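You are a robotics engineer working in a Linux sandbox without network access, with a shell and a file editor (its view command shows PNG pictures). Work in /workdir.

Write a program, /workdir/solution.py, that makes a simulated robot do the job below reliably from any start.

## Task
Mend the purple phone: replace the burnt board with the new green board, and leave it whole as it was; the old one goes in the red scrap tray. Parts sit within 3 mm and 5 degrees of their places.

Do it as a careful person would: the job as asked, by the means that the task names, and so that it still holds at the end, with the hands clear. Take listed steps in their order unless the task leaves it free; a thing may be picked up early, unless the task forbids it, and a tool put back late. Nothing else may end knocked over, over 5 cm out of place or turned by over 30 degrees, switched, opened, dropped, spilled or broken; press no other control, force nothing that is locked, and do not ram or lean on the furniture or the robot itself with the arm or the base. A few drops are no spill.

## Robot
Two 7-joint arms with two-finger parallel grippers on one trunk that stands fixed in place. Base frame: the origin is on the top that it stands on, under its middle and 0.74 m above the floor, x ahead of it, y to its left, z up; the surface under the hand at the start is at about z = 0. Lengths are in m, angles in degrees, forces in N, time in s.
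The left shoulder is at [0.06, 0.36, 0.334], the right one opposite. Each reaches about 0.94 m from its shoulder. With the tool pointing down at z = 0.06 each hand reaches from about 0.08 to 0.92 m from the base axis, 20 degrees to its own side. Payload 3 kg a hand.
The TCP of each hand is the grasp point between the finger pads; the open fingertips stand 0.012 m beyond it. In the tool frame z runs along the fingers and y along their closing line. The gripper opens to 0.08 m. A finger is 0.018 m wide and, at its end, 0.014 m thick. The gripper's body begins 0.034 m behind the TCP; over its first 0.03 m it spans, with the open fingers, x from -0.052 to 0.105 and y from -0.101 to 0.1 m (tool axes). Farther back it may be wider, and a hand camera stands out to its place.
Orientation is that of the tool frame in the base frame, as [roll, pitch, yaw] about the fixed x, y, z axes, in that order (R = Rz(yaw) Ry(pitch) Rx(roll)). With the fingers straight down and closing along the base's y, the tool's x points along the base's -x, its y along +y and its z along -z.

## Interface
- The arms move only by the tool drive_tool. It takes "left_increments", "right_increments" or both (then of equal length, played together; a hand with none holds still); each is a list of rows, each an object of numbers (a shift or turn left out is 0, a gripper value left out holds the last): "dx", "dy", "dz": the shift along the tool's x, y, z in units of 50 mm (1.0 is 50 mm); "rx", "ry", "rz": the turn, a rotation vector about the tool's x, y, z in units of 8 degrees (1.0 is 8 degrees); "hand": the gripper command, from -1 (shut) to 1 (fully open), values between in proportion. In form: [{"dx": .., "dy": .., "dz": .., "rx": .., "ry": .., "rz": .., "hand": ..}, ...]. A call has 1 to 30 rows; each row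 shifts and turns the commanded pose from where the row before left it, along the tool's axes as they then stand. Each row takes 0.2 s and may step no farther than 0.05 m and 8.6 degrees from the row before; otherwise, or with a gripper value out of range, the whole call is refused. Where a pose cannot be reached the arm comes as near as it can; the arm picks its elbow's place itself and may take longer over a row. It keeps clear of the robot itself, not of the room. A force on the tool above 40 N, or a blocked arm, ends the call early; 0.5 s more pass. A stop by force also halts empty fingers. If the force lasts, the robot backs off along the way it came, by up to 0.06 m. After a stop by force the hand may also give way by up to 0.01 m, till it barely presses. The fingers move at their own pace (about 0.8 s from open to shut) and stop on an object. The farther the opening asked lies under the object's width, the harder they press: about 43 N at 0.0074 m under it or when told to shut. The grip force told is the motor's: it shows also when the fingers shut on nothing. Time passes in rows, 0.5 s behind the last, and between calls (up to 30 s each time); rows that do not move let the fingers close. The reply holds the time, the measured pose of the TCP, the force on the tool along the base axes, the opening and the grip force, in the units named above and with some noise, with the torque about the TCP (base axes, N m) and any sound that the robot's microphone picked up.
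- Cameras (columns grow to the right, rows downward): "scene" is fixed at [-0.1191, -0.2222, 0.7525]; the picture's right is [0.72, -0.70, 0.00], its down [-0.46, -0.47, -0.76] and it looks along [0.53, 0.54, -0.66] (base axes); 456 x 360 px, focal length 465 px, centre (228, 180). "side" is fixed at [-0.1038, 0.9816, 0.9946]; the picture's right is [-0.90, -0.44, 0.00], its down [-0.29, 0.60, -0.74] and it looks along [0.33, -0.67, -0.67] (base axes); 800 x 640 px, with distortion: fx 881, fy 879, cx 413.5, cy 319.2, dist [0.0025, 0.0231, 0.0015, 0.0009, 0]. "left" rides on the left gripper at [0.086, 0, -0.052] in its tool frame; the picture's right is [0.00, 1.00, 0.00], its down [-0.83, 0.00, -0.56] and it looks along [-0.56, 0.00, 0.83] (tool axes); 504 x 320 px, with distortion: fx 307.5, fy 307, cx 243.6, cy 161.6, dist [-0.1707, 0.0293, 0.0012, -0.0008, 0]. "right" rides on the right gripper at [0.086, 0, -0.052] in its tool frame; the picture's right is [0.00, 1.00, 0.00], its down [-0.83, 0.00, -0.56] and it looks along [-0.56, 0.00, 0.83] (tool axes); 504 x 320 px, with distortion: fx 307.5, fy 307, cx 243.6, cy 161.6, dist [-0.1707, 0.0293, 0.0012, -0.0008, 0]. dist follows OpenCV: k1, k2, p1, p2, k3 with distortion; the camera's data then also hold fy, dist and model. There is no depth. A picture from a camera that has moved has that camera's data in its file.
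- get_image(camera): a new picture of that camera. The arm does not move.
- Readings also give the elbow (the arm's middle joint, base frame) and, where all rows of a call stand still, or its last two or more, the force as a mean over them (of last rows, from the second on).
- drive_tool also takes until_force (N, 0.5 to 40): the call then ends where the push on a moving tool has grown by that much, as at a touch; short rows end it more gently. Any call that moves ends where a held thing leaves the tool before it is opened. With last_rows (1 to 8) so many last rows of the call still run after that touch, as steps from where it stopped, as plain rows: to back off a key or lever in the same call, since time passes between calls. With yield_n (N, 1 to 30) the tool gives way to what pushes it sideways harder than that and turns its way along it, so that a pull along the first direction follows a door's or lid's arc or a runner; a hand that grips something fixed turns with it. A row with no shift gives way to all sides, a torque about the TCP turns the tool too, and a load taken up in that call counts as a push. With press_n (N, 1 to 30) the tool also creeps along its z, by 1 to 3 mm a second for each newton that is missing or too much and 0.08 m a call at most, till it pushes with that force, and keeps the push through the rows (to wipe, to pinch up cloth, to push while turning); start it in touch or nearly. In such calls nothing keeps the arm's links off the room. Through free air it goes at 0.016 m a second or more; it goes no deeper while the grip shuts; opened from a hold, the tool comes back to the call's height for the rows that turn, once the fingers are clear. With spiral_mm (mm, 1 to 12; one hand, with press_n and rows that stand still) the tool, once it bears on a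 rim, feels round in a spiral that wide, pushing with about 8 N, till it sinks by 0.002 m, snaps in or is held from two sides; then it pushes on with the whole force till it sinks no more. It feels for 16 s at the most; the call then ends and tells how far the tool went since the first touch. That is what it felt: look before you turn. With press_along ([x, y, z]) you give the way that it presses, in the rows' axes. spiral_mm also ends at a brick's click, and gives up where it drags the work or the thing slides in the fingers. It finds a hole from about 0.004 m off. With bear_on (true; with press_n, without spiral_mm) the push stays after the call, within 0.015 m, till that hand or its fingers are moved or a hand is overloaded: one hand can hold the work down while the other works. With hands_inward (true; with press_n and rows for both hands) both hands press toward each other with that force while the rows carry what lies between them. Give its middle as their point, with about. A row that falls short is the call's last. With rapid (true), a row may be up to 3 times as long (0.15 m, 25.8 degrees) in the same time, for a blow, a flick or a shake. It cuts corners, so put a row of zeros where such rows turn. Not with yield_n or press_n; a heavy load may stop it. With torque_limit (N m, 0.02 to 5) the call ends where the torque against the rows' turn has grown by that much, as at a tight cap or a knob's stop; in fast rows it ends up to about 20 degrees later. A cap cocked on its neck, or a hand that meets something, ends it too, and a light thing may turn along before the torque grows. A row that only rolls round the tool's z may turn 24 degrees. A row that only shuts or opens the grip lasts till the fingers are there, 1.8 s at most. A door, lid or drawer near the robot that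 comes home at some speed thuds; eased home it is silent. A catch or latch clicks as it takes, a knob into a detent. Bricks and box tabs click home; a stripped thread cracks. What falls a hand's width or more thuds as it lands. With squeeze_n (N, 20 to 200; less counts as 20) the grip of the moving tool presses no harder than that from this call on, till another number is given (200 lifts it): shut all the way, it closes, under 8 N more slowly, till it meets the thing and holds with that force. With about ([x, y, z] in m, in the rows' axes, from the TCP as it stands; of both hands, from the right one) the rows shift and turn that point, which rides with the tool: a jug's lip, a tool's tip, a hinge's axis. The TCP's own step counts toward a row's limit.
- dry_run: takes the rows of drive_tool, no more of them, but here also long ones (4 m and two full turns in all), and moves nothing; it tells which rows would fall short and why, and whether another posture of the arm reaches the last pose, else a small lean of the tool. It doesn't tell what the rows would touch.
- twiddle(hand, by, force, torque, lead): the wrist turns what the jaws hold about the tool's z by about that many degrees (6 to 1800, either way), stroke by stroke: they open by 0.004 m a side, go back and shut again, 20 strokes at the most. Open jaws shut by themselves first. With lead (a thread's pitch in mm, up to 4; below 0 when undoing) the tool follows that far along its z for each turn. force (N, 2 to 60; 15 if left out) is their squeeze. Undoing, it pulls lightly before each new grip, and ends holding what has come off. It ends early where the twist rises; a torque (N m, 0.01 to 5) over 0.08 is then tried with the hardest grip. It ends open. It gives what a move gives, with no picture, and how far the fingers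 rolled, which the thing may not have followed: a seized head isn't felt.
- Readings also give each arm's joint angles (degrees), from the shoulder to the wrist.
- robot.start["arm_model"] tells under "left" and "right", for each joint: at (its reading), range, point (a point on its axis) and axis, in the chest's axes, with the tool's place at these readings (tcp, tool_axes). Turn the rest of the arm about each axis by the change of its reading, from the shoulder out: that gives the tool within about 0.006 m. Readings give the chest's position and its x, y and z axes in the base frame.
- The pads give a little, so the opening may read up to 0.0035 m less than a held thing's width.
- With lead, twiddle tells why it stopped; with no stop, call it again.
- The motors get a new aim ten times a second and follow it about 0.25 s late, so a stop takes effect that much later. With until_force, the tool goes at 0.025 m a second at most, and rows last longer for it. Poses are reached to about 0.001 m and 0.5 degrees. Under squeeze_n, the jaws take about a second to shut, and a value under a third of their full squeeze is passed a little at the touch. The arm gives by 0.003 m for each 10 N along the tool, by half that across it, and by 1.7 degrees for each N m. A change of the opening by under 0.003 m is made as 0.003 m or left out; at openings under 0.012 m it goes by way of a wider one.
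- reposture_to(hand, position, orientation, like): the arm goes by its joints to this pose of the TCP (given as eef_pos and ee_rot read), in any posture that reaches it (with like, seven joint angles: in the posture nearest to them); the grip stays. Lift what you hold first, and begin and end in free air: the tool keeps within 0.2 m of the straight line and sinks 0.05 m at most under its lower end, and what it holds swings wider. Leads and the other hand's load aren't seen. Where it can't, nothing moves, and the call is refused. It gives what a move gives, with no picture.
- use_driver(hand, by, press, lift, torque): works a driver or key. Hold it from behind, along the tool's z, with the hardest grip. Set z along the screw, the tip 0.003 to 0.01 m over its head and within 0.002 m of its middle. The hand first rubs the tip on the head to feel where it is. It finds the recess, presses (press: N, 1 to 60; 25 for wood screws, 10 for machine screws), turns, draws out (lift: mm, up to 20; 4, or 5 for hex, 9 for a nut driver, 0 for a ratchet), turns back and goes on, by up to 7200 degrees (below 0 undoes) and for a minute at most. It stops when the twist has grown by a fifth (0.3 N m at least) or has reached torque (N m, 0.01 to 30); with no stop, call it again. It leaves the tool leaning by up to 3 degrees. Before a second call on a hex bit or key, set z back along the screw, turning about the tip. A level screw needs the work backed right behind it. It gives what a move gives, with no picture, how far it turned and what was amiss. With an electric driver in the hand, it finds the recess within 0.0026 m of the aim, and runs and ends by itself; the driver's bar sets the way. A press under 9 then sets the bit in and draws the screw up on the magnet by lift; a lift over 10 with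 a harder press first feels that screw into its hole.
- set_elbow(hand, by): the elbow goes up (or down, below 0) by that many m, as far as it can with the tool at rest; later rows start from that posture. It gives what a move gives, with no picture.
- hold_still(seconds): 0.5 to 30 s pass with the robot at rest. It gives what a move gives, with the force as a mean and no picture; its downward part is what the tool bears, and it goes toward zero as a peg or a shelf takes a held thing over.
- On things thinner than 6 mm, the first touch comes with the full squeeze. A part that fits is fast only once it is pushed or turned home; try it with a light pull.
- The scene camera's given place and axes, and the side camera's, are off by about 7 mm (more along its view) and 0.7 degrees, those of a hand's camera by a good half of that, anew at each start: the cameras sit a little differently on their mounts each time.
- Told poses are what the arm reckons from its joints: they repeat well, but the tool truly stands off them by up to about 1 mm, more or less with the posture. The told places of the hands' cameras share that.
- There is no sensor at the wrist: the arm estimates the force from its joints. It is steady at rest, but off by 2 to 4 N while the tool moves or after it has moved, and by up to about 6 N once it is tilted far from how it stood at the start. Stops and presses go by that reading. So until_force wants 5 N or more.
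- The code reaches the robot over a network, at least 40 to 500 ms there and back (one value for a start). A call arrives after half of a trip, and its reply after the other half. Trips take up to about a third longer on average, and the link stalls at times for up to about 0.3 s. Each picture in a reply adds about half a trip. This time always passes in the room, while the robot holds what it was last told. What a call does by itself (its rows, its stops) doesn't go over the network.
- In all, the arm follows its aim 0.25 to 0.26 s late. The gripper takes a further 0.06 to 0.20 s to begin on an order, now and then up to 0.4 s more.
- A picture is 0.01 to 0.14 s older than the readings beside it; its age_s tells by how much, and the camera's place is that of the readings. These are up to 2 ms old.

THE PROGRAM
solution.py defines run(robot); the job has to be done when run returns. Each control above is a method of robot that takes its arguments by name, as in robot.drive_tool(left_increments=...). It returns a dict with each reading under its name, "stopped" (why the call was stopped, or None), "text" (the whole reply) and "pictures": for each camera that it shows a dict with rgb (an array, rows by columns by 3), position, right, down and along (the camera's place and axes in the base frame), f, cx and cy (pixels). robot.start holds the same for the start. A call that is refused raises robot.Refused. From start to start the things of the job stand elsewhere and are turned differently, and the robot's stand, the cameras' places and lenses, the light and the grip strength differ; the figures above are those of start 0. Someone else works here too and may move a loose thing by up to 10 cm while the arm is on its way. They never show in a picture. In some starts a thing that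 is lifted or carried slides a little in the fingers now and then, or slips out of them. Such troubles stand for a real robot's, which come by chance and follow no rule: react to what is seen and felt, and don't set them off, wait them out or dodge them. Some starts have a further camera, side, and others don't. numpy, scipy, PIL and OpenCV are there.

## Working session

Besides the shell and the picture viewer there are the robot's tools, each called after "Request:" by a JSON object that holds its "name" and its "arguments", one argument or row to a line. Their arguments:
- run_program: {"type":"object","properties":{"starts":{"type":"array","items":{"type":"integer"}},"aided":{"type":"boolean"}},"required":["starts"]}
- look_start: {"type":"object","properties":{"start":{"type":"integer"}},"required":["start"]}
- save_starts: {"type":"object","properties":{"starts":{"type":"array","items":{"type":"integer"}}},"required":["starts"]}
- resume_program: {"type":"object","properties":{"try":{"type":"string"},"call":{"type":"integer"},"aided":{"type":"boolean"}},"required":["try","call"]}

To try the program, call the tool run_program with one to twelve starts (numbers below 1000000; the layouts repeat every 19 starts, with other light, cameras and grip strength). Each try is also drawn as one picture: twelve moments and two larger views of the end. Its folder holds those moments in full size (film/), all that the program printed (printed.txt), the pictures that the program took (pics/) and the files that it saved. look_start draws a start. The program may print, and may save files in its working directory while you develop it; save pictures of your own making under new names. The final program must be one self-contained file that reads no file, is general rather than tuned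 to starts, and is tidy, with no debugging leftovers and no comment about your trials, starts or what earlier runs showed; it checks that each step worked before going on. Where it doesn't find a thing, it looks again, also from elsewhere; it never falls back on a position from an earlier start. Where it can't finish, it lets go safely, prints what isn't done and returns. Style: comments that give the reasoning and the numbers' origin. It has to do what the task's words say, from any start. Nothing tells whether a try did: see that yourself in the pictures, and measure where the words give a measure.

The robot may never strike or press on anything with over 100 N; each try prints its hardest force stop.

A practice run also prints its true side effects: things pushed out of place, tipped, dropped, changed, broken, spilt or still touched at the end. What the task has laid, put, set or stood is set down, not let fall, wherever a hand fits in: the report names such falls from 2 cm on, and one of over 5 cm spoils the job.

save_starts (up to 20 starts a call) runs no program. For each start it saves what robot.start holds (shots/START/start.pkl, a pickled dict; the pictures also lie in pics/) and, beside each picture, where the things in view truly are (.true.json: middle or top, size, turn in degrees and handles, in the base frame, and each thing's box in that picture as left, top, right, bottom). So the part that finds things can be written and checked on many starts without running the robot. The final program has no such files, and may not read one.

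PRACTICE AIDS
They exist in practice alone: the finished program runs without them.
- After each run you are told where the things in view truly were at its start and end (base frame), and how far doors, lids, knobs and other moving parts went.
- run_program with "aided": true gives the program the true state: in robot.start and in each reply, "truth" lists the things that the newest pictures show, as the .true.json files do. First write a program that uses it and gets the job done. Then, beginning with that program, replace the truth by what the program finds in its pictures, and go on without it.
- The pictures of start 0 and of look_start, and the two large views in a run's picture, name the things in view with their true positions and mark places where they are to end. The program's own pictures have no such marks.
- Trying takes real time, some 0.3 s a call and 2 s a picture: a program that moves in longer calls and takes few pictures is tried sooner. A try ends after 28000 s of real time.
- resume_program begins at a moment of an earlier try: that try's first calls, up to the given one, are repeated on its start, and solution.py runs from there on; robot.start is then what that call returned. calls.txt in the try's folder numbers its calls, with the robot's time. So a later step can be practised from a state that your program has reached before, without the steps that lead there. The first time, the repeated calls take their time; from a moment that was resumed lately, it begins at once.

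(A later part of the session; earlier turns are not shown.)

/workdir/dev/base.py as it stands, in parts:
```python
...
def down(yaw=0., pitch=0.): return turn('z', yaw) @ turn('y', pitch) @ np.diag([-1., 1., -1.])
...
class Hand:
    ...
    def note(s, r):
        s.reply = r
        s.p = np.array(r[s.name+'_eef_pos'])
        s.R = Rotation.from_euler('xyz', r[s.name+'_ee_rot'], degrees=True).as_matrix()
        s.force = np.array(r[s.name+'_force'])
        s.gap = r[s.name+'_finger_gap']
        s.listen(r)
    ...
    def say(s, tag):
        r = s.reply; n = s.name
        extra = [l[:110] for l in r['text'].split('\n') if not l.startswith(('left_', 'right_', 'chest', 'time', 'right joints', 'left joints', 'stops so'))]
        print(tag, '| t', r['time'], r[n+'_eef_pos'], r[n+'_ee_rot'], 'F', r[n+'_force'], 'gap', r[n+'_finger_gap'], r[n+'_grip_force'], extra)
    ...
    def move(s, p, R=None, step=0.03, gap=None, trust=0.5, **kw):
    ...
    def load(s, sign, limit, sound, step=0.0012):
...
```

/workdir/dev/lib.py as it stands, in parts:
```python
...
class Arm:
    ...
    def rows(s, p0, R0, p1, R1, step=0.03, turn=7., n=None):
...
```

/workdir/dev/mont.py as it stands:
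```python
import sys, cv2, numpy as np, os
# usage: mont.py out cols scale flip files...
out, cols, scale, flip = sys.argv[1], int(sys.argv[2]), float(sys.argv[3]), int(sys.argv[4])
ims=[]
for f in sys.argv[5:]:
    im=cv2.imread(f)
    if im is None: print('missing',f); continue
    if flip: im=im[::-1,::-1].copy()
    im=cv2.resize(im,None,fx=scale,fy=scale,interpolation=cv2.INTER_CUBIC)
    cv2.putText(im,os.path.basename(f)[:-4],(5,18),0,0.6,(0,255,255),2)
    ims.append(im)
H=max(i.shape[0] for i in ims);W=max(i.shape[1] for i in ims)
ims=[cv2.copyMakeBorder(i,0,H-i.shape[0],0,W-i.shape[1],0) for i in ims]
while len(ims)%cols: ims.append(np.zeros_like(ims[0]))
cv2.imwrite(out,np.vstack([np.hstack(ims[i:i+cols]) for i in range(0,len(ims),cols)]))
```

```bash
cd /workdir; python3 - <<'E'
import json,glob
for s in range(19):
    T={}
    for f in glob.glob(f'shots/{s}/pics/*.true.json'):
        d=json.load(open(f))
        for t in (d if isinstance(d,list) else d.get('things',d.get('truth'))): T[t['name']]=t
    print(s,[(n[:6],T[n].get('centre')[:2],T[n]['yaw']+90) for n in ('purple back cover','new green board','red scrap tray','leaflet') if n in T])
E
cat > dev/e12.py <<'E'
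def rowto(A, p, R):
    spin = Rotation.from_matrix(A.aim_R.T @ R).as_rotvec(degrees=True)
    return dict(zip(('dx','dy','dz','rx','ry','rz'), map(float, np.r_[A.aim_R.T @ (np.array(p)-A.aim)/0.05, spin/8])))
def run(robot):
    L = Hand(robot, 'left'); A = Hand(robot, 'right')
    L.move([L.p[0], L.p[1], 0.36]); L.move([0.33, 0.66, 0.36]); L.say('left away')
    A.move([A.p[0], A.p[1], 0.34])
    r = robot.reposture_to(hand='right', position=[0.33, 0.10, 0.30], orientation=[180, 0, 180], like=[50, 0, 10, 120, 0, 55, 65])
    A.note(r); A.aim, A.aim_R = A.p, A.R
    A.move([0.30, 0.10, 0.07]); print(A.reply['right_joint angles'])
    def test(x, y, z, R):
        t = robot.dry_run(right_increments=[rowto(A, [x, y, z], R)])['text']
        if 'short' not in t: return ' ok '
        k = 'B' if "robot's body" in t else 'A' if 'other arm' in t else 'J'
        import re
        return k + '%3d' % (1000*float(re.search(r'short by ([0-9.]+)', t).group(1)))
    for base in (0, 150):
        if base:
            A.move([0.30, 0.10, 0.09], down(90)); A.move([0.30, 0.10, 0.09], down(150)); A.say('turned'); print(A.reply['text'])
        yaws = (-60, -30, 0, 30, 60) if not base else (90, 120, 150, 180, 210)
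        for pitch in ((0, 15, 25) if not base else (0, -15)):
            print('pitch', pitch, 'yaws', yaws)
            for x, y in [(0.159, 0.218), (0.14, 0.16), (0.17, 0.26), (0.20, 0.28), (0.22, 0.32), (0.26, 0.36), (0.15, 0.05), (0.15, -0.05), (0.2, -0.1), (0.24, -0.14), (0.28, -0.2), (0.33, -0.25)]:
                print('  ', x, y, [test(x, y, 0.026 if y > 0 else 0.013, down(yaw, pitch)) for yaw in yaws])
E
cat dev/base.py dev/e12.py > solution.py
```

```text
0 [('purple', [0.325, 0.1], 0.0), ('new gr', [0.239, 0.234], 11.0), ('red sc', [0.38, 0.255], 0.0), ('leafle', [0.582, 0.171], -3.0)]
1 [('purple', [0.325, 0.05], 0.0), ('new gr', [0.255, 0.213], 13.0), ('red sc', [0.38, 0.205], 0.0), ('leafle', [0.562, -0.012], 4.0)]
2 [('purple', [0.325, 0.15], 0.0), ('new gr', [0.246, 0.309], -5.0), ('red sc', [0.38, 0.305], 0.0), ('leafle', [0.591, 0.198], -5.0)]
3 [('purple', [0.325, 0.05], 0.0), ('new gr', [0.234, 0.17], -12.0), ('red sc', [0.38, 0.205], 0.0), ('leafle', [0.564, 0.005], -7.0)]
4 [('purple', [0.325, 0.05], 0.0), ('new gr', [0.312, 0.246], 30.0), ('leafle', [0.561, 0.028], 2.0)]
5 [('purple', [0.325, 0.05], 0.0), ('new gr', [0.271, 0.258], 16.0), ('red sc', [0.38, 0.205], 0.0), ('leafle', [0.595, 0.101], 8.0)]
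6 [('purple', [0.325, 0.05], 0.0), ('new gr', [0.292, 0.257], -13.0), ('red sc', [0.38, 0.205], 0.0), ('leafle', [0.581, 0.138], 4.0)]
7 [('purple', [0.325, 0.05], 0.0), ('new gr', [0.231, 0.19], 38.0), ('red sc', [0.38, 0.205], 0.0), ('leafle', [0.571, -0.005], 6.0)]
8 [('purple', [0.325, 0.05], 0.0), ('new gr', [0.248, 0.197], 34.0), ('red sc', [0.38, 0.205], 0.0), ('leafle', [0.583, -0.022], 6.0)]
9 [('purple', [0.325, 0.05], 0.0), ('new gr', [0.258, 0.213], 23.0), ('red sc', [0.38, 0.205], 0.0), ('leafle', [0.581, 0.109], 2.0)]
10 [('purple', [0.325, 0.05], 0.0), ('new gr', [0.223, 0.186], -32.0), ('red sc', [0.38, 0.205], 0.0), ('leafle', [0.578, -0.042], 10.0)]
11 [('purple', [0.325, 0.05], 0.0), ('new gr', [0.245, 0.229], -4.0), ('red sc', [0.371, 0.175], -80.0), ('leafle', [0.57, -0.023], -7.0)]
12 [('purple', [0.325, 0.05], 0.0), ('new gr', [0.247, 0.19], 1.0), ('red sc', [0.38, 0.205], 0.0), ('leafle', [0.619, -0.53], 0.0)]
13 [('purple', [0.325, 0.05], 0.0), ('new gr', [0.209, 0.169], -20.0), ('red sc', [0.38, 0.205], 0.0), ('leafle', [0.579, -0.024], -2.0)]
14 [('purple', [0.325, 0.05], 0.0), ('new gr', [0.276, 0.197], 7.0), ('red sc', [0.38, 0.205], 0.0), ('leafle', [0.606, 0.017], 5.0)]
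15 [('purple', [0.325, 0.1], 0.0), ('new gr', [0.272, 0.305], -25.0), ('red sc', [0.38, 0.255], 0.0), ('leafle', [0.591, 0.223], -1.0)]
16 [('purple', [0.275, 0.1], 0.0), ('new gr', [0.166, 0.218], 1.0), ('red sc', [0.33, 0.255], 0.0), ('leafle', [0.568, 0.176], -1.0)]
17 [('purple', [0.325, 0.05], 0.0), ('new gr', [0.292, 0.204], 11.0), ('red sc', [0.38, 0.205], 0.0), ('leafle', [0.552, 0.034], -3.0)]
18 [('purple', [0.325, 0.05], 0.0), ('new gr', [0.283, 0.231], -22.0), ('red sc', [0.38, 0.205], 0.0), ('leafle', [0.586, 0.052], -3.0)]
```

Request:
{"name": "run_program", "arguments": {
  "starts": [16]
}}

```text
start 16: the program ran to its end; ended at 72 s after 307 calls; force stops 0; side effects: none; picture: runs/014_start16/film.png
truly, at the start (base frame, m): new green board middle [0.166, 0.218, 0.016], turned -89.0 degrees; purple back cover middle [0.275, 0.1, 0.035], turned -90.0 degrees; scrap top [0.33, 0.255, 0.004], turned -90.0 degrees; leaflet middle [0.568, 0.176, 0.133], turned -91.0 degrees; clamped phone middle [0.279, 0.1, 0.019], turned -90.0 degrees; red scrap tray middle [0.33, 0.255, 0.01], turned -90.0 degrees
truly, at the end (base frame, m): new green board middle [0.166, 0.218, 0.016], turned -89.0 degrees; purple back cover middle [0.275, 0.1, 0.035], turned -90.0 degrees; scrap top [0.33, 0.255, 0.004], turned -90.0 degrees; clamped phone middle [0.279, 0.1, 0.019], turned -90.0 degrees; red scrap tray middle [0.33, 0.255, 0.01], turned -90.0 degrees; port board rest middle [0.164, 0.218, 0.007], turned -89.0 degrees; leaflet middle [0.568, 0.176, 0.133], turned -91.0 degrees; green battery cell middle [0.312, -0.305, 0.013], turned -90.0 degrees; green battery cell middle [0.274, -0.305, 0.013], turned -90.0 degrees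; green battery cell middle [0.236, -0.305, 0.013], turned -90.0 degrees; white cell rest middle [0.255, -0.305, 0.003], turned -90.0 degrees; green battery cell middle [0.198, -0.305, 0.013], turned -90.0 degrees
   0.15 -0.05 [' ok ', ' ok ', ' ok ', ' ok ', ' ok ']
   0.2 -0.1 [' ok ', ' ok ', ' ok ', ' ok ', ' ok ']
   0.24 -0.14 [' ok ', ' ok ', ' ok ', ' ok ', ' ok ']
   0.28 -0.2 [' ok ', ' ok ', ' ok ', ' ok ', ' ok ']
   0.33 -0.25 [' ok ', ' ok ', ' ok ', ' ok ', ' ok ']
turned | t 48.7 [0.2999, 0.1003, 0.0901] [179.8, 0.0, -29.9] F [-1.3, -1.2, 0.4] gap 0.08 0.1 []
time: 48.7
left_eef_pos: [0.3298, 0.6597, 0.3595]
left_ee_rot: [180.0, 0.0, -179.9]
left_force: [-0.1, 0.7, -1.2]
left_torque: [-0.08, -0.16, 0.09]
left_finger_gap: 0.08
left_grip_force: 0.0
left_joint angles: [-37.0, -27.0, -9.9, 141.5, -4.9, 65.3, -43.7]
left_elbow: [-0.0049, 0.329, 0.6521]
right_eef_pos: [0.2999, 0.1003, 0.0901]
right_ee_rot: [179.8, 0.0, -29.9]
right_force: [-1.3, -1.2, 0.4]
right_torque: [0.16, -0.05, 0.01]
right_finger_gap: 0.08
right_grip_force: 0.1
right_joint angles: [16.4, 28.1, 43.1, 131.3, -36.4, 32.9, -62.3]
right_elbow: [0.238, -0.2488, 0.5842]
right joints allow a turn about the tool's z of: [240.0, -160.0]
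chest position: [0.0002, 0.0001, 0.334]
chest axes: [[1.0, 0.0, 0.0], [0.0, 1.0, 0.0], [0.0, 0.0, 1.0]]
pitch 0 yaws (90, 120, 150, 180, 210)
   0.159 0.218 [' ok ', ' ok ', ' ok ', 'B 15', 'B 35']
   0.14 0.16 [' ok ', ' ok ', ' ok ', ' ok ', ' ok ']
   0.17 0.26 ['A 22', 'A 22', 'A 22', 'B 26', 'B 50']
   0.2 0.28 ['B 23', ' ok ', ' ok ', ' ok ', 'B 33']
   0.22 0.32 ['B 40', 'B  6', ' ok ', ' ok ', 'B 17']
   0.26 0.36 ['B 22', ' ok ', ' ok ', ' ok ', ' ok ']
   0.15 0.05 [' ok ', ' ok ', ' ok ', ' ok ', ' ok ']
   0.15 -0.05 [' ok ', ' ok ', ' ok ', ' ok ', ' ok ']
   0.2 -0.1 [' ok ', ' ok ', ' ok ', ' ok ', ' ok ']
   0.24 -0.14 [' ok ', ' ok ', ' ok ', ' ok ', ' ok ']
   0.28 -0.2 [' ok ', ' ok ', ' ok ', ' ok ', ' ok ']
   0.33 -0.25 [' ok ', ' ok ', ' ok ', ' ok ', ' ok ']
pitch -15 yaws (90, 120, 150, 180, 210)
   0.159 0.218 [' ok ', ' ok ', ' ok ', ' ok ', 'B 30']
   0.14 0.16 [' ok ', ' ok ', ' ok ', ' ok ', ' ok ']
   0.17 0.26 ['B  8', ' ok ', ' ok ', ' ok ', 'B 43']
   0.2 0.28 ['B 15', ' ok ', ' ok ', ' ok ', 'B 20']
   0.22 0.32 ['B 33', ' ok ', ' ok ', ' ok ', ' ok ']
   0.26 0.36 ['B 16', ' ok ', ' ok ', ' ok ', ' ok ']
   0.15 0.05 [' ok ', ' ok ', ' ok ', ' ok ', ' ok ']
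   0.15 -0.05 [' ok ', ' ok ', ' ok ', ' ok ', ' ok ']
   0.2 -0.1 [' ok ', ' ok ', ' ok ', ' ok ', ' ok ']
   0.24 -0.14 [' ok ', ' ok ', ' ok ', ' ok ', ' ok ']
   0.28 -0.2 [' ok ', ' ok ', ' ok ', ' ok ', ' ok ']
   0.33 -0.25 [' ok ', ' ok ', ' ok ', ' ok ', ' ok ']
```

```bash
cd /workdir; head -42 runs/014_start16/printed.txt | cut -c1-200
```

```text
left away | t 2.9 [0.3298, 0.6597, 0.3596] [-179.9, 0.0, -180.0] F [-0.1, 0.0, -1.6] gap 0.08 0.1 []
[46.1, 23.6, 14.9, 132.7, -13.6, 25.0, 72.1]
pitch 0 yaws (-60, -30, 0, 30, 60)
   0.159 0.218 ['B 46', 'B 28', 'B 15', 'B 37', 'B 36']
   0.14 0.16 [' ok ', ' ok ', ' ok ', ' ok ', ' ok ']
   0.17 0.26 ['B 70', 'B 59', 'A 21', 'B 55', 'B 64']
   0.2 0.28 ['B 63', 'B 59', 'B 33', 'B 37', 'B 54']
   0.22 0.32 ['B 75', 'B 76', 'B 56', 'B  5', 'B 61']
   0.26 0.36 ['A 67', ' ok ', 'B 50', ' ok ', ' ok ']
   0.15 0.05 [' ok ', ' ok ', ' ok ', ' ok ', ' ok ']
   0.15 -0.05 [' ok ', ' ok ', ' ok ', ' ok ', ' ok ']
   0.2 -0.1 [' ok ', ' ok ', ' ok ', ' ok ', ' ok ']
   0.24 -0.14 [' ok ', ' ok ', ' ok ', ' ok ', ' ok ']
   0.28 -0.2 [' ok ', ' ok ', ' ok ', ' ok ', ' ok ']
   0.33 -0.25 [' ok ', ' ok ', ' ok ', ' ok ', ' ok ']
pitch 15 yaws (-60, -30, 0, 30, 60)
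   0.159 0.218 ['B 27', 'B 15', ' ok ', 'B 34', 'B 44']
   0.14 0.16 [' ok ', ' ok ', ' ok ', ' ok ', ' ok ']
   0.17 0.26 ['B 53', 'B 47', 'B 17', 'B 49', 'B 63']
   0.2 0.28 ['B 44', 'B 43', 'B 22', 'B 25', 'B 53']
   0.22 0.32 ['A 10', 'B 54', 'B 43', ' ok ', 'B 55']
   0.26 0.36 ['A 10', ' ok ', ' ok ', ' ok ', ' ok ']
   0.15 0.05 [' ok ', ' ok ', ' ok ', ' ok ', ' ok ']
   0.15 -0.05 [' ok ', ' ok ', ' ok ', ' ok ', ' ok ']
   0.2 -0.1 [' ok ', ' ok ', ' ok ', ' ok ', ' ok ']
   0.24 -0.14 [' ok ', ' ok ', ' ok ', ' ok ', ' ok ']
   0.28 -0.2 [' ok ', ' ok ', ' ok ', ' ok ', ' ok ']
   0.33 -0.25 [' ok ', ' ok ', ' ok ', ' ok ', ' ok ']
pitch 25 yaws (-60, -30, 0, 30, 60)
   0.159 0.218 ['B  5', ' ok ', ' ok ', 'B 31', 'B 46']
   0.14 0.16 [' ok ', ' ok ', ' ok ', ' ok ', ' ok ']
   0.17 0.26 ['B 37', 'B 34', 'B 11', 'B 44', 'B 63']
   0.2 0.28 ['B 21', 'B 24', 'B 11', 'B 15', 'B 51']
   0.22 0.32 [' ok ', 'B 27', 'B 22', ' ok ', 'A 55']
   0.26 0.36 [' ok ', ' ok ', ' ok ', 'J 13', 'J 30']
   0.15 0.05 [' ok ', ' ok ', ' ok ', ' ok ', ' ok ']
   0.15 -0.05 [' ok ', ' ok ', ' ok ', ' ok ', ' ok ']
   0.2 -0.1 [' ok ', ' ok ', ' ok ', ' ok ', ' ok ']
   0.24 -0.14 [' ok ', ' ok ', ' ok ', ' ok ', ' ok ']
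   0.28 -0.2 [' ok ', ' ok ', ' ok ', ' ok ', ' ok ']
   0.33 -0.25 [' ok ', ' ok ', ' ok ', ' ok ', ' ok ']
turned | t 48.7 [0.2999, 0.1003, 0.0901] [179.8, 0.0, -29.9] F [-1.3, -1.2, 0.4] gap 0.08 0.1 []
```

```bash
cd /workdir; ls runs/012_start1/*.png | xargs -n1 basename | tr '\n' ' '; python3 dev/mont.py tmp/m.png 3 1.2 1 runs/012_start1/*new_{hover,at,over,in,loose,done}.png runs/012_start1/*speaker_{in,loose,done}.png
```

```text
001_survey.png 002_survey.png 003_survey.png 004_fingers.png 005_fingers.png 006_fingers.png 007_fingers.png 008_calib.png 009_calib.png 010_calib.png 011_calib.png 012_cover_pre.png 013_cover_open.png 014_cover_up.png 015_cover_carry.png 016_cover_put.png 017_aerial_pre.png 018_aerial_open.png 019_aerial_up.png 020_aerial_carry.png 021_aerial_put.png 022_battery_pre.png 023_battery_open.png 024_battery_up.png 025_battery_carry.png 026_battery_put.png 027_speaker_pre.png 028_speaker_open.png 029_speaker_up.png 030_speaker_carry.png 031_speaker_put.png 032_old_pre.png 033_old_open.png 034_old_up.png 035_old_carry.png 036_old_put.png 037_new_find.png 038_new_hover.png 039_new_at.png 040_new_lifted.png 041_new_over.png 042_new_in.png 043_new_loose.png 044_new_done.png 045_speaker_find.png 046_speaker_hover.png 047_speaker_hover.png 048_speaker_hover.png 049_speaker_at.png 050_speaker_lifted.png 051_speaker_over.png 052_speaker_in.png 053_speaker_loose.png 054_speaker_done.png 055_battery_find.png 056_battery_hover.png 057_battery_at.png 058_battery_lifted.png 059_battery_over.png 060_battery_in.png 061_battery_loose.png 062_battery_done.png 063_aerial_find.png 064_aerial_hover.png 065_aerial_at.png 066_aerial_lifted.png 067_aerial_over.png 068_aerial_in.png 069_aerial_loose.png 070_aerial_done.png 071_cover_find.png 072_cover_hover.png 073_cover_at.png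 074_cover_lifted.png 075_cover_over.png 076_cover_in.png 077_cover_loose.png 078_cover_done.png film.png 
```

View /workdir/tmp/m.png

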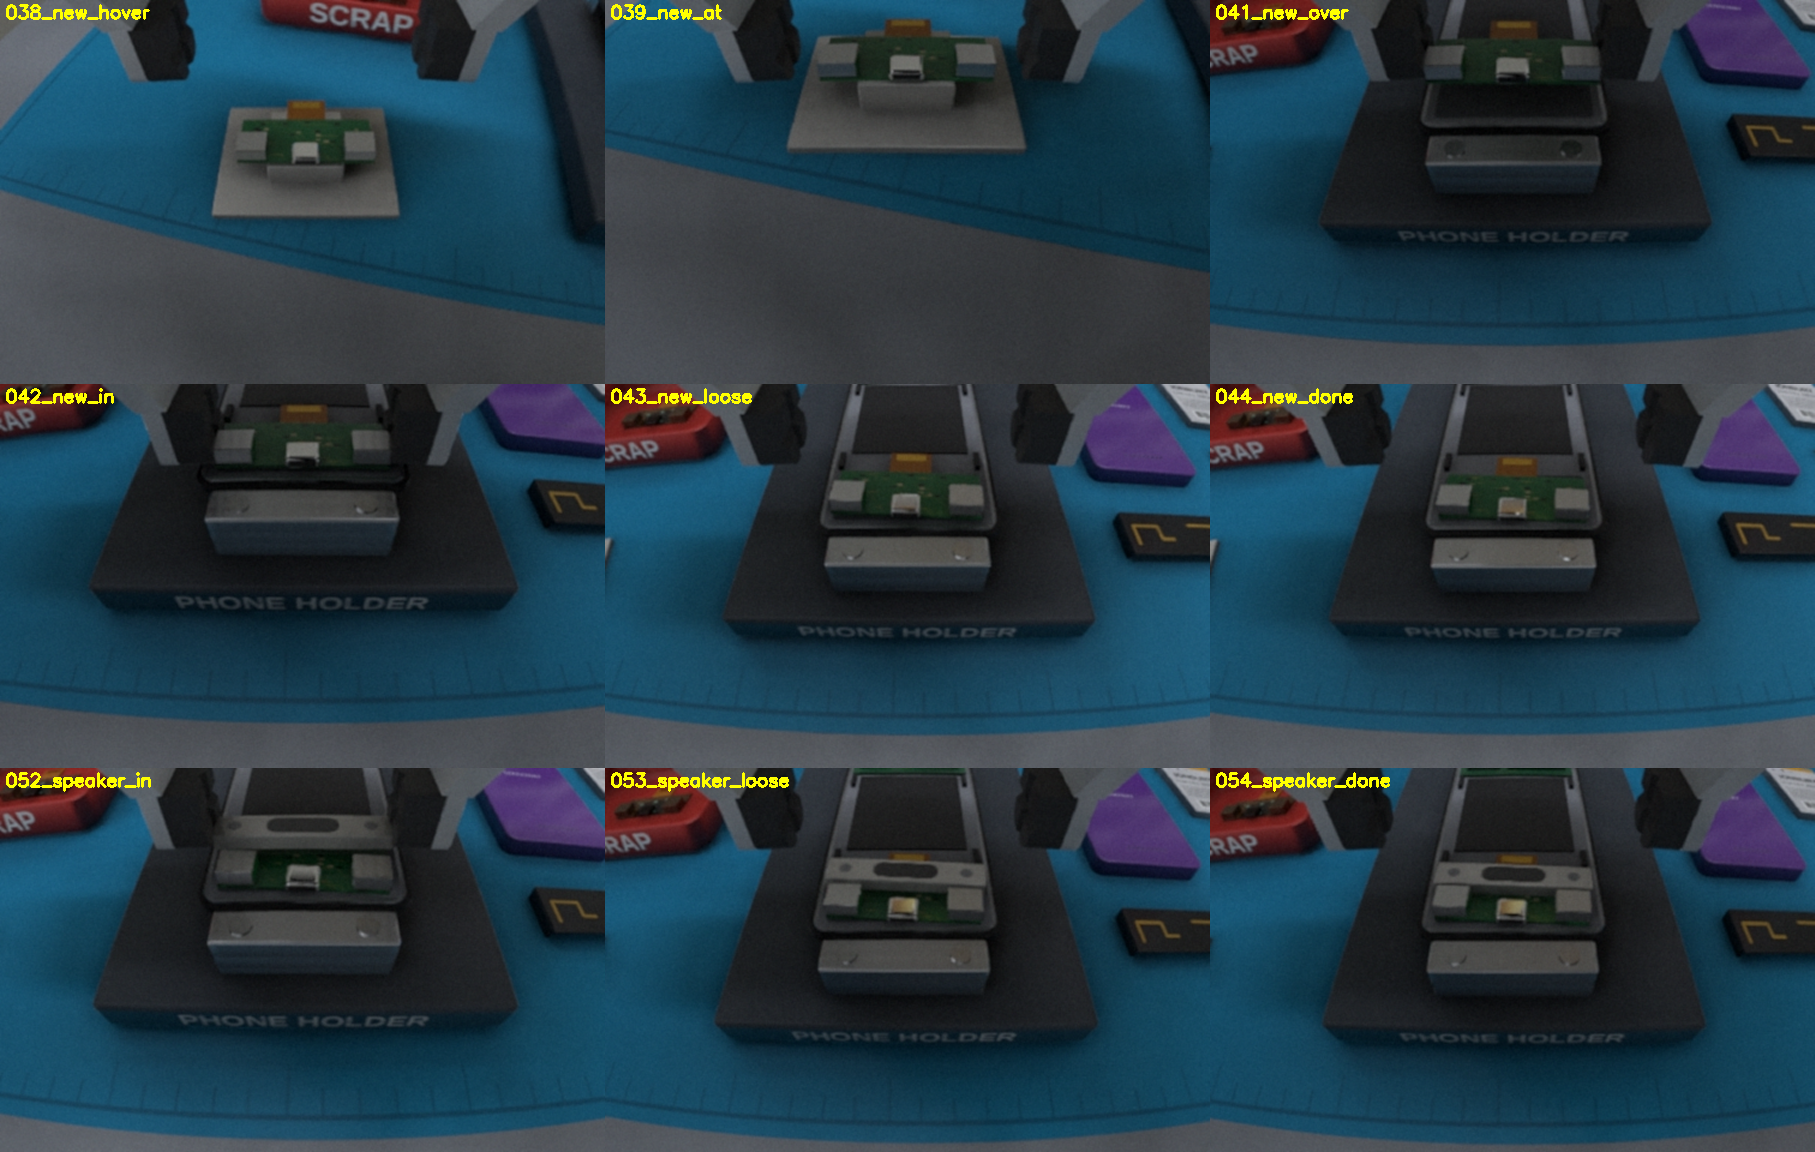

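```bash
cd /workdir; cat > dev/zoom.py <<'E'
import sys, cv2, numpy as np
# zoom.py out cols scale x0 y0 x1 y1 gamma files...
out, cols, sc = sys.argv[1], int(sys.argv[2]), int(sys.argv[3]); x0,y0,x1,y1 = map(int, sys.argv[4:8]); g=float(sys.argv[8])
ims=[]
for f in sys.argv[9:]:
    im=cv2.imread(f)[y0:y1,x0:x1]
    im=(255*(im/255.)**g).astype(np.uint8)
    im=cv2.resize(im,None,fx=sc,fy=sc,interpolation=cv2.INTER_CUBIC); ims.append(im)
while len(ims)%cols: ims.append(np.zeros_like(ims[0]))
cv2.imwrite(out,np.vstack([np.hstack(ims[i:i+cols]) for i in range(0,len(ims),cols)]))
E
python3 dev/zoom.py tmp/m.png 2 2 20 190 490 320 0.6 runs/012_start1/004_fingers.png runs/012_start16/004_fingers.png runs/012_start1/005_fingers.png runs/012_start16/005_fingers.png runs/012_start1/006_fingers.png runs/012_start16/006_fingers.png runs/012_start1/007_fingers.png runs/012_start16/007_fingers.png
python3 - <<'E'
import pickle
for s in (1,16):
    r=pickle.load(open(f'/workdir/runs/012_start{s}/004_fingers.pkl','rb'))
    print({k:v for k,v in r['pictures']['right'].items() if k!='rgb'}); print(r['reading']['right_eef_pos'],r['reading']['right_ee_rot'], r['text'][:300])
E
```

```text
{'position': array([ 0.2401, -0.1097,  0.1229]), 'right': array([-3.1e-03,  1.0e+00,  7.0e-04]), 'down': array([0.8257, 0.0022, 0.564 ]), 'along': array([ 0.564 ,  0.0023, -0.8257]), 'f': 307.5, 'cx': 243.6, 'cy': 161.6, 'fy': 307.0, 'dist': array([-0.1707,  0.0293,  0.0012, -0.0008,  0.    ]), 'model': 'radial', 'age_s': 0.032}
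[0.3257, -0.1098, 0.0698] [-180.0, 0.2, -179.9] taken
{'position': array([ 0.1892, -0.0603,  0.1234]), 'right': array([ 2.0e-04,  1.0e+00, -1.4e-03]), 'down': array([8.254e-01, 6.000e-04, 5.645e-01]), 'along': array([ 0.5645, -0.0013, -0.8254]), 'f': 307.5, 'cx': 243.6, 'cy': 161.6, 'fy': 307.0, 'dist': array([-0.1707,  0.0293,  0.0012, -0.0008,  0.    ]), 'model': 'radial', 'age_s': 0.051}
[0.2748, -0.0599, 0.0704] [-179.9, 0.2, 179.9] taken
```

View /workdir/tmp/m.png

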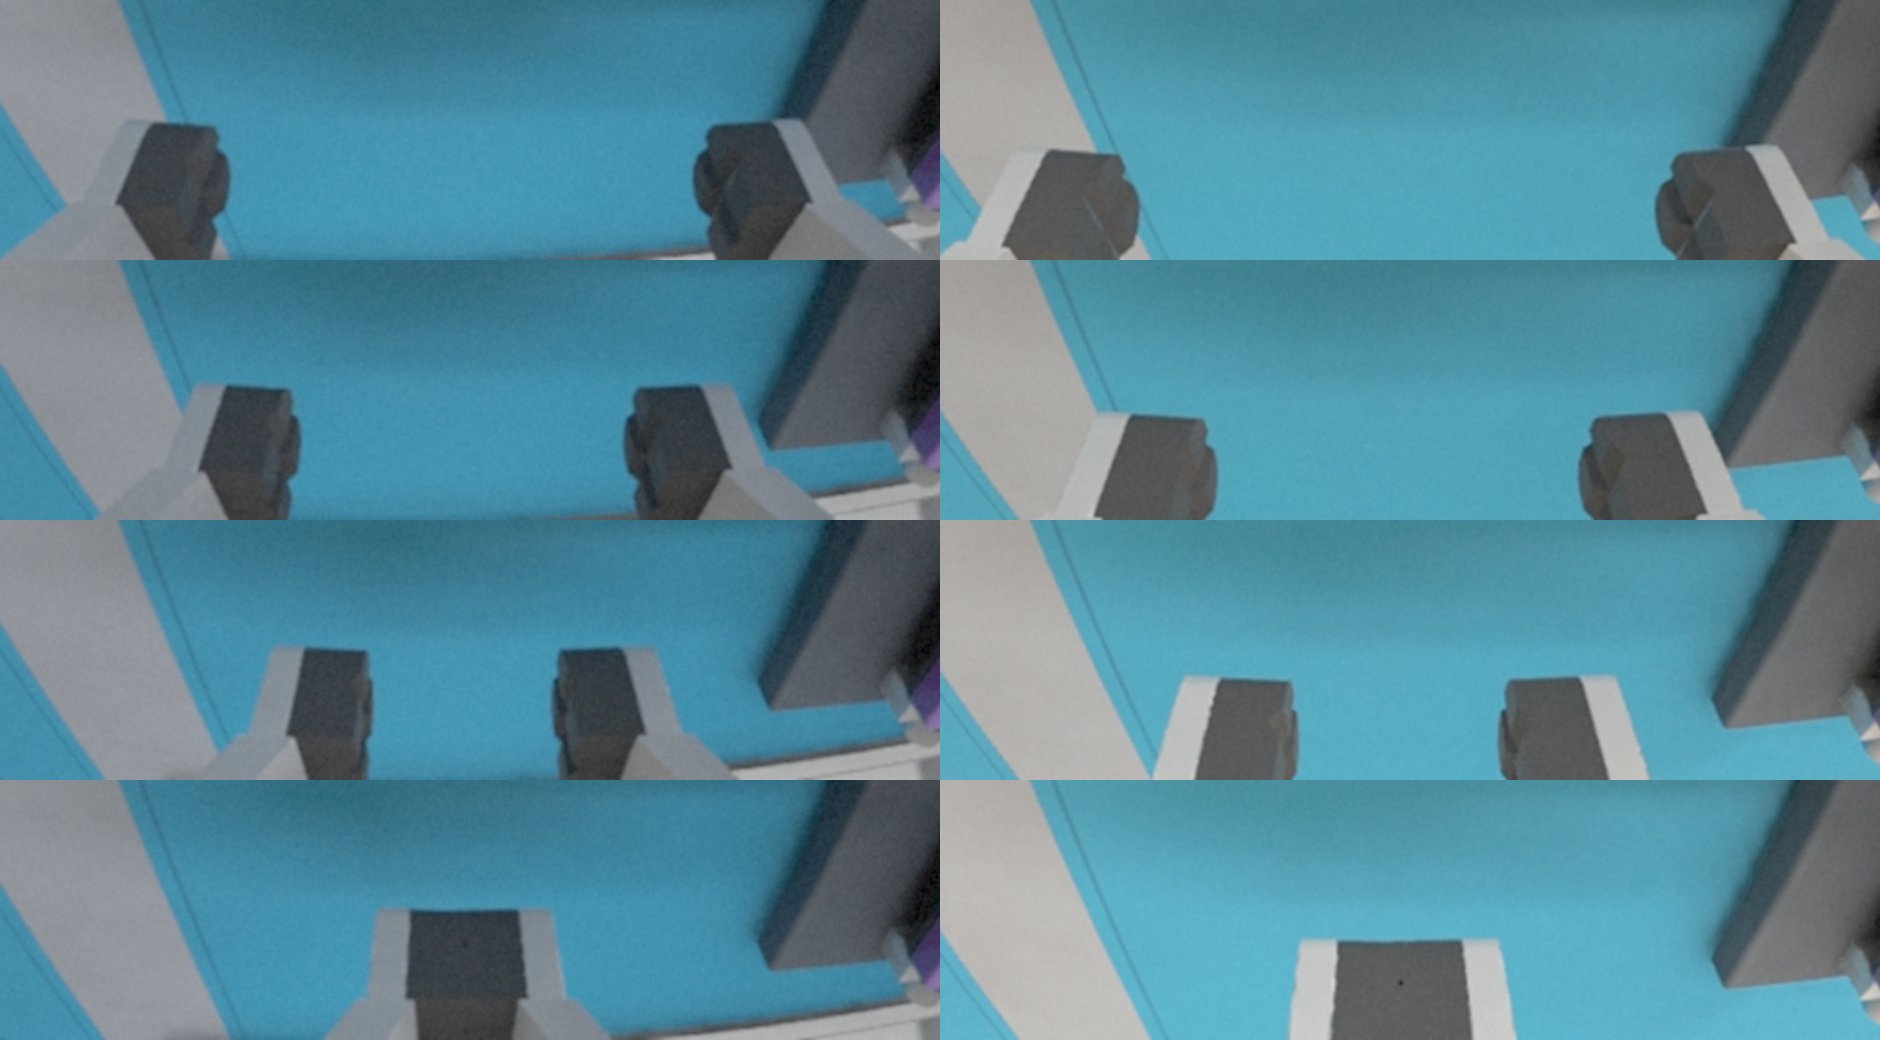

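```bash
cd /workdir; cat > dev/vis.py <<'E'
import numpy as np, cv2, pickle, glob
from scipy.spatial.transform import Rotation
from scipy.optimize import least_squares
from scipy.ndimage import map_coordinates

def pose(t=(0, 0, 0), rotvec=(0, 0, 0)):
    M = np.eye(4); M[:3, :3] = Rotation.from_rotvec(rotvec).as_matrix(); M[:3, 3] = t
    return M
def flat(x, y, z=0., yaw=0.): return pose((x, y, z), (0, 0, np.radians(yaw)))
def apply(M, P): return P @ M[:3, :3].T + M[:3, 3]
inv = np.linalg.inv
CAM = np.eye(4); CAM[:3, :3] = np.array([[0, 1, 0], [-0.8276, 0, -0.5613], [-0.5613, 0, 0.8276]]).T; CAM[:3, 3] = [0.086, 0, -0.052]

class View:
    def __init__(s, f, mount=np.zeros(6)):
        r = pickle.load(open(f, 'rb')); p = r['pictures']['right']; s.p = p; s.name = f
        s.rgb = p['rgb'].astype(np.float32)
        s.told = np.eye(4); s.told[:3, :3] = Rotation.from_matrix(np.array([p['right'], p['down'], p['along']]).T).as_matrix(); s.told[:3, 3] = p['position']
        s.truth = {t['name']: t for t in r.get('truth', [])}
        s.reading = r.get('reading')
        s.set(mount)
    def set(s, mount):
        s.cam = s.told @ pose(mount[:3], mount[3:]); s.inv = inv(s.cam)
    def project(s, P):
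        C = apply(s.inv, P); p = s.p
        x, y = C[..., 0]/C[..., 2], C[..., 1]/C[..., 2]
        k1, k2, p1, p2, k3 = p['dist']; r2 = np.minimum(x*x+y*y, 2.); g = 1+r2*(k1+r2*(k2+r2*k3))
        return np.stack([p['f']*(x*g+2*p1*x*y+p2*(r2+2*x*x))+p['cx'], p['fy']*(y*g+p1*(r2+2*y*y)+2*p2*x*y)+p['cy']], -1)
    def ortho(s, M, xr, yr, z, res):
        # picture with +x up and +y left
        xs = np.arange(xr[1], xr[0], -res); ys = np.arange(yr[1], yr[0], -res)
        P = np.stack(np.broadcast_arrays(xs[:, None], ys[None, :], z), -1)
        uv = s.project(apply(M, P)).astype(np.float32)
        return cv2.remap(s.rgb, uv[..., 0], uv[..., 1], cv2.INTER_CUBIC)
def gridded(v, M, xr, yr, z, res=0.0002, gamma=0.7, step=0.01):
    im = np.clip(v.ortho(M, xr, yr, z, res), 0, 255)
    im = (255*(im/max(np.percentile(im, 99.5), 1)).clip(0, 1)**gamma).astype(np.uint8)[:, :, ::-1].copy()
    ov = im.copy()
    for x in np.arange(np.ceil(xr[0]/step)*step, xr[1], step):
        r = int(round((xr[1]-x)/res)); cv2.line(ov, (0, r), (im.shape[1], r), (0, 255, 255), 1); cv2.putText(im, '%d' % round(x*1000), (2, r-2), 0, 0.4, (0, 255, 255), 1)
    for y in np.arange(np.ceil(yr[0]/step)*step, yr[1], step):
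        c = int(round((yr[1]-y)/res)); cv2.line(ov, (c, 0), (c, im.shape[0]), (0, 255, 255), 1); cv2.putText(im, '%d' % round(y*1000), (c+2, 12), 0, 0.4, (0, 255, 255), 1)
    return cv2.addWeighted(im, 0.75, ov, 0.25, 0)
def F(run, tag): return sorted(glob.glob('/workdir/runs/%s/*%s.pkl' % (run, tag)))
E
cat > tmp/a.py <<'E'
import sys; sys.path.insert(0,'dev')
from vis import *
for f in F('012_start1','calib')+F('012_start1','fingers')[:1]:
    v=View(f); r=v.reading
    T=np.eye(4); T[:3,:3]=Rotation.from_euler('xyz',r['right_ee_rot'],degrees=True).as_matrix(); T[:3,3]=r['right_eef_pos']
    print(np.round(inv(T)@v.told,4)[:3].tolist())
ims=[gridded(View(f),flat(0.325,0.05),(-0.1,0.11),(-0.08,0.08),0.015,0.00035) for f in F('012_start1','calib')]
cv2.imwrite('tmp/m.png',np.hstack(ims))
E
python3 tmp/a.py
```

```text
[[0.0021, -0.8283, -0.5602, 0.0855], [1.0, 0.0007, 0.0028, 0.0003], [-0.0019, -0.5602, 0.8283, -0.0536]]
[[-0.0016, -0.8275, -0.5615, 0.0854], [1.0, -0.0018, -0.0003, 0.0003], [-0.0008, -0.5615, 0.8275, -0.0536]]
[[0.0011, -0.8279, -0.5609, 0.0859], [1.0, 0.001, 0.0005, 0.0004], [0.0002, -0.5609, 0.8279, -0.0537]]
[[0.0013, -0.8289, -0.5594, 0.0853], [1.0, 0.0013, 0.0004, 0.0002], [0.0004, -0.5594, 0.8289, -0.0533]]
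[[0.0014, -0.8277, -0.5611, 0.0854], [1.0, 0.0007, 0.0013, 0.0002], [-0.0007, -0.5611, 0.8277, -0.0534]]
```

View /workdir/tmp/m.png

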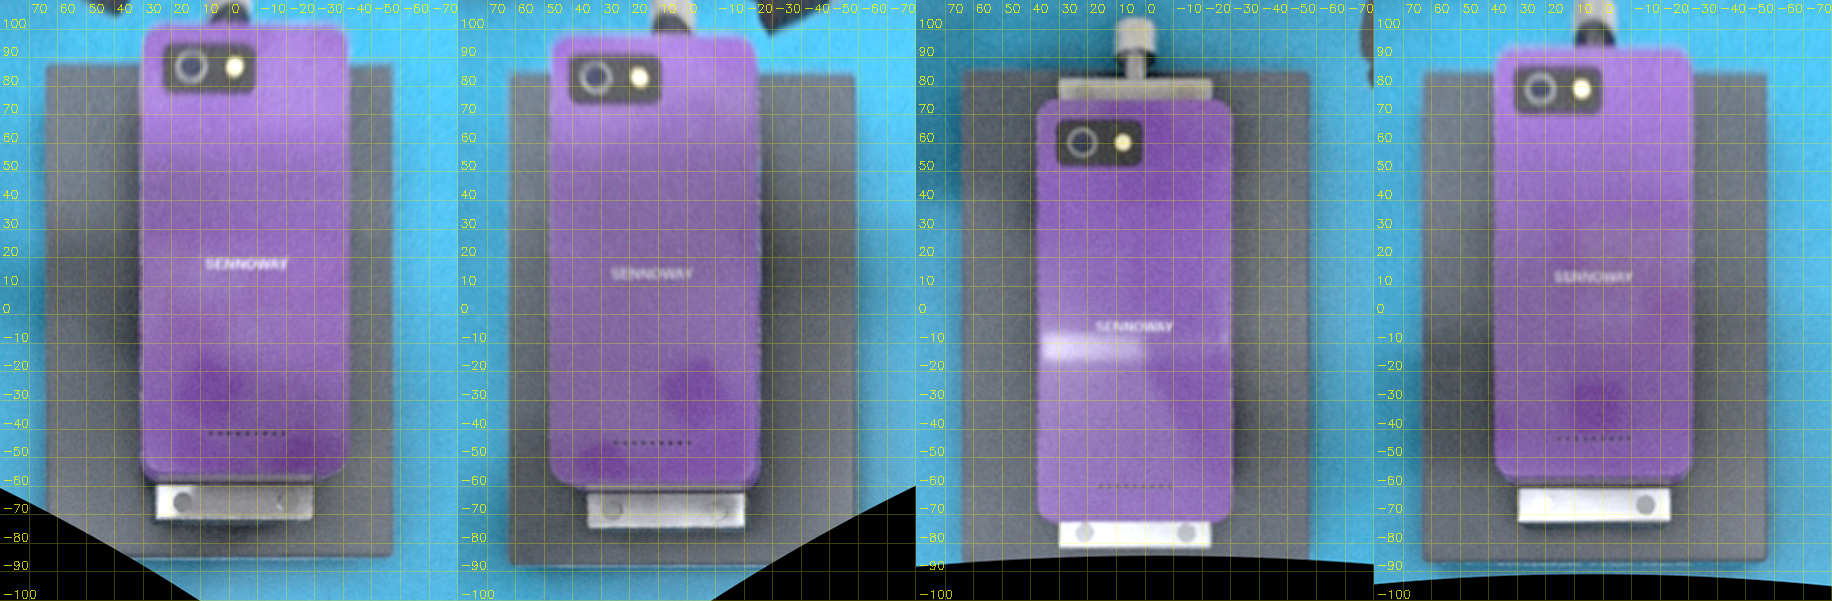

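```bash
cd /workdir; cat >> dev/vis.py <<'E'

COL = dict(blue=(25,125,170), dark=(55,55,60), black=(25,25,25), silver=(170,170,170), grey=(100,100,105), white=(190,190,190), purple=(90,45,130),
           gold=(170,125,40), green=(30,105,50), brown=(70,45,25), red=(175,35,30), orange=(175,105,25))
def step_of(inside, outside):
    if inside is None or outside is None: return np.zeros(3)
    d = np.subtract(COL[outside], COL[inside]); return d/np.linalg.norm(d)
class Model:
    """rows: point(3) tangent(3) step(3) drop(1) id; outward normal = tangent x up"""
    def __init__(s, spacing=0.002): s.rows = []; s.spacing = spacing; s.names = []
    def line(s, a, b, inside=None, outside=None, drop=0., n=None, name=''):
        a, b = np.array(a, float)/1000, np.array(b, float)/1000; L = np.linalg.norm(b-a)
        n = n or max(1, int(round(L/s.spacing)))
        for t in (np.arange(n)+0.5)/n: s.rows.append(np.r_[a+t*(b-a), (b-a)/L, step_of(inside, outside), drop/1000, len(s.names)])
        s.names.append(name)
        return s
    def box(s, x0, x1, y0, y1, z, inside=None, outside=None, drop=0., corner=1., sides='nlfr', n=(None, None), name=''):
        c = corner
        if 'r' in sides: s.line((x0+c, y0, z), (x1-c, y0, z), inside, outside, drop, n[0], name+'.r')
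        if 'f' in sides: s.line((x1, y0+c, z), (x1, y1-c, z), inside, outside, drop, n[1], name+'.f')
        if 'l' in sides: s.line((x1-c, y1, z), (x0+c, y1, z), inside, outside, drop, n[0], name+'.l')
        if 'n' in sides: s.line((x0, y1-c, z), (x0, y0+c, z), inside, outside, drop, n[1], name+'.n')
        return s
    def disc(s, x, y, r, z, inside=None, outside=None, n=8, name=''):
        for a in np.arange(n)*2*np.pi/n:
            s.rows.append(np.r_[np.array([x+r*np.cos(a), y+r*np.sin(a), z])/1000, -np.sin(a), np.cos(a), 0, step_of(inside, outside), 0, len(s.names)])
        s.names.append(name)
        return s
    @property
    def E(s): return np.array(s.rows)
def points(E, M, v):
    P = E[:, :3].copy(); eye = apply(inv(M), v.cam[:3, 3])
    out = np.cross(E[:, 3:6], [0, 0, 1.])
    facing = ((eye-P)*out).sum(1) > 0
    P[:, 2] -= E[:, 9]*facing
    return P
def measure(v, E, M, reach):
    P = apply(M, points(E, M, v)); uv = v.project(P)
    t = v.project(P + E[:, 3:6] @ M[:3, :3].T*1e-4) - uv; t /= np.linalg.norm(t, axis=1, keepdims=True)
    n = np.c_[-t[:, 1], t[:, 0]]
    k = np.arange(-reach-1.5, reach+1.6, 0.5)
    g = uv[:, None, None]+k[None, :, None, None]*n[:, None, None]+np.array([-1.5, -0.5, 0.5, 1.5])[None, None, :, None]*t[:, None, None]
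    g = g.reshape(len(E), -1, 2).astype(np.float32)
    prof = cv2.remap(v.rgb, g[..., 0], g[..., 1], cv2.INTER_CUBIC, borderMode=cv2.BORDER_REPLICATE).reshape(len(E), len(k), 4, 3).mean(2)
    d = prof[:, 4:]+prof[:, 3:-1]-prof[:, 1:-3]-prof[:, :-4]; k = k[2:-2]
    d /= 2
    r = np.where(E[:, 6:9].any(1)[:, None], (d*E[:, None, 6:9]).sum(2), np.linalg.norm(d, axis=2))
    peak = (r[:, 1:-1] >= r[:, :-2]) & (r[:, 1:-1] > r[:, 2:])
    sc = r[:, 1:-1]*peak*np.exp(-0.5*(k[1:-1]/(0.8*reach))**2)
    j = sc.argmax(1)+1; i = np.arange(len(E))
    a, b, c = r[i, j-1], r[i, j], r[i, j+1]
    off = k[j]+0.25*(a-c)/np.minimum(a-2*b+c, -1e-6)
    H, W = v.rgb.shape[:2]
    inside = (uv > 3).all(1) & (uv < [W-4, H-4]).all(1) & (apply(v.inv, P)[:, 2] > 0.02)
    strength = np.where(sc.max(1) > 0, b, 0)
    off = np.where(strength > 0, off, 0)
    return uv+off[:, None]*n, n, strength, inside, off
def bundle(items, x0, prior, reaches=(8, 5, 3, 2, 2), verbose=False):
    """items(x) -> list of (view, E, M)"""
    x = np.array(x0, float); prior = np.array(prior, float)
    for reach in reaches:
        ms = [measure(v, E, M, reach) for v, E, M in items(x)]
        def res(z):
            out = []
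            for (v, E, M), (q, n, st, ins, _) in zip(items(x0+z*prior), ms):
                out.append(((v.project(apply(M, points(E, M, v)))-q)*n).sum(1)*ins*np.clip((st-4)/15, 0, 1))
            return np.concatenate(out)
        z = (x-x0)/prior
        for it in range(4):
            r = res(z); J = np.array([(res(z+1e-3*e)-r)/1e-3 for e in np.eye(len(z))]).T
            w = 1/(1+(r/(0.2*reach))**2)
            z = z-np.linalg.solve(J.T@(J*w[:, None])+np.eye(len(z)), J.T@(w*r)+z)
        x = x0+z*prior
        if verbose: print(reach, 'med', np.median(np.abs(r[r != 0])).round(3))
    return x
def overlay(v, E, M, scale=3, gamma=0.7, im=None, reach=3):
    if im is None:
        im = cv2.resize((255*(v.rgb/np.percentile(v.rgb, 99.7)).clip(0, 1)**gamma).astype(np.uint8)[:, :, ::-1].copy(), None, fx=scale, fy=scale, interpolation=cv2.INTER_CUBIC)
    q, n, st, ins, off = measure(v, E, M, reach); uv = q-off[:, None]*n
    for p, s, o, i in zip(uv, st, off, ins):
        if i: cv2.circle(im, tuple(np.round((p+0.5)*scale*4-2).astype(int)), 5, (0, 255, 0) if s > 8 and abs(o) < 0.8 else (0, 0, 255), -1, cv2.LINE_AA, 2)
    return im
def tool_of(v):
    r = v.reading; T = np.eye(4); T[:3, :3] = Rotation.from_euler('xyz', r['right_ee_rot'], degrees=True).as_matrix(); T[:3, 3] = r['right_eef_pos']
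    return T
E
cat > tmp/a.py <<'E'
import sys; sys.path.insert(0,'dev')
from vis import *
def holder(d):
    m=Model(0.003)
    m.box(d[0],d[1],-d[2],d[2],d[3],'dark','blue',drop=0,corner=3,n=(40,30),sides='lfr')
    m.box(d[4],d[5],-d[6],d[6],d[7],'silver','dark',n=(4,20),sides='lfr')
    m.box(d[8],d[9],d[10],d[11],40,'black','purple',n=(4,8),corner=3)
    return m.E
d0=np.array([-85,85,60,15, -75,-65,24,29, 44,58,-3,23.])
for run,c in (('012_start1',(0.325,0.05)),('012_start16',(0.275,0.1))):
    vs=[View(f) for f in F(run,'calib')+F(run,'cover_pre')+F(run,'cover_open')+F(run,'survey')[1:]]
    M=flat(*c)
    def items(x):
        for v in vs: v.set(x[:6])
        E=holder(x[6:]); return [(v,E,M) for v in vs]
    x=bundle(items,np.r_[np.zeros(6),d0],np.r_[[0.004]*3,[0.007]*3,[0.01]*len(d0)],(16,12,8,5))
    x=bundle(items,x,np.r_[[0.004]*3,[0.007]*3,[2]*len(d0)],(8,5,3,2,2),True)
    print(np.round(x[:3]*1000,2),np.round(np.degrees(x[3:6]),2),np.round(x[6:],2))
    ims=[overlay(v,E,M,2) for v,E,M in items(x)]
    if run=='012_start1': cv2.imwrite('tmp/m.png',np.vstack([np.hstack(ims[i:i+2]) for i in (0,2,4)]))
E
python3 tmp/a.py
```

```text
8 med 0.356
5 med 0.32
3 med 0.282
2 med 0.258
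2 med 0.25
[-2.68  0.15  3.95] [-0.16 -0.1  -0.07] [-85.    85.72  59.99  13.85 -75.   -63.18  23.78  29.28  43.51  57.89
  -2.45  23.51]
8 med 0.335
5 med 0.256
3 med 0.219
2 med 0.183
2 med 0.175
[-1.    0.02 16.05] [ 0.07  0.02 -0.11] [-85.01  85.32  59.7   13.93 -75.   -62.83  23.76  29.27  43.16  56.98
  -2.48  23.51]
```

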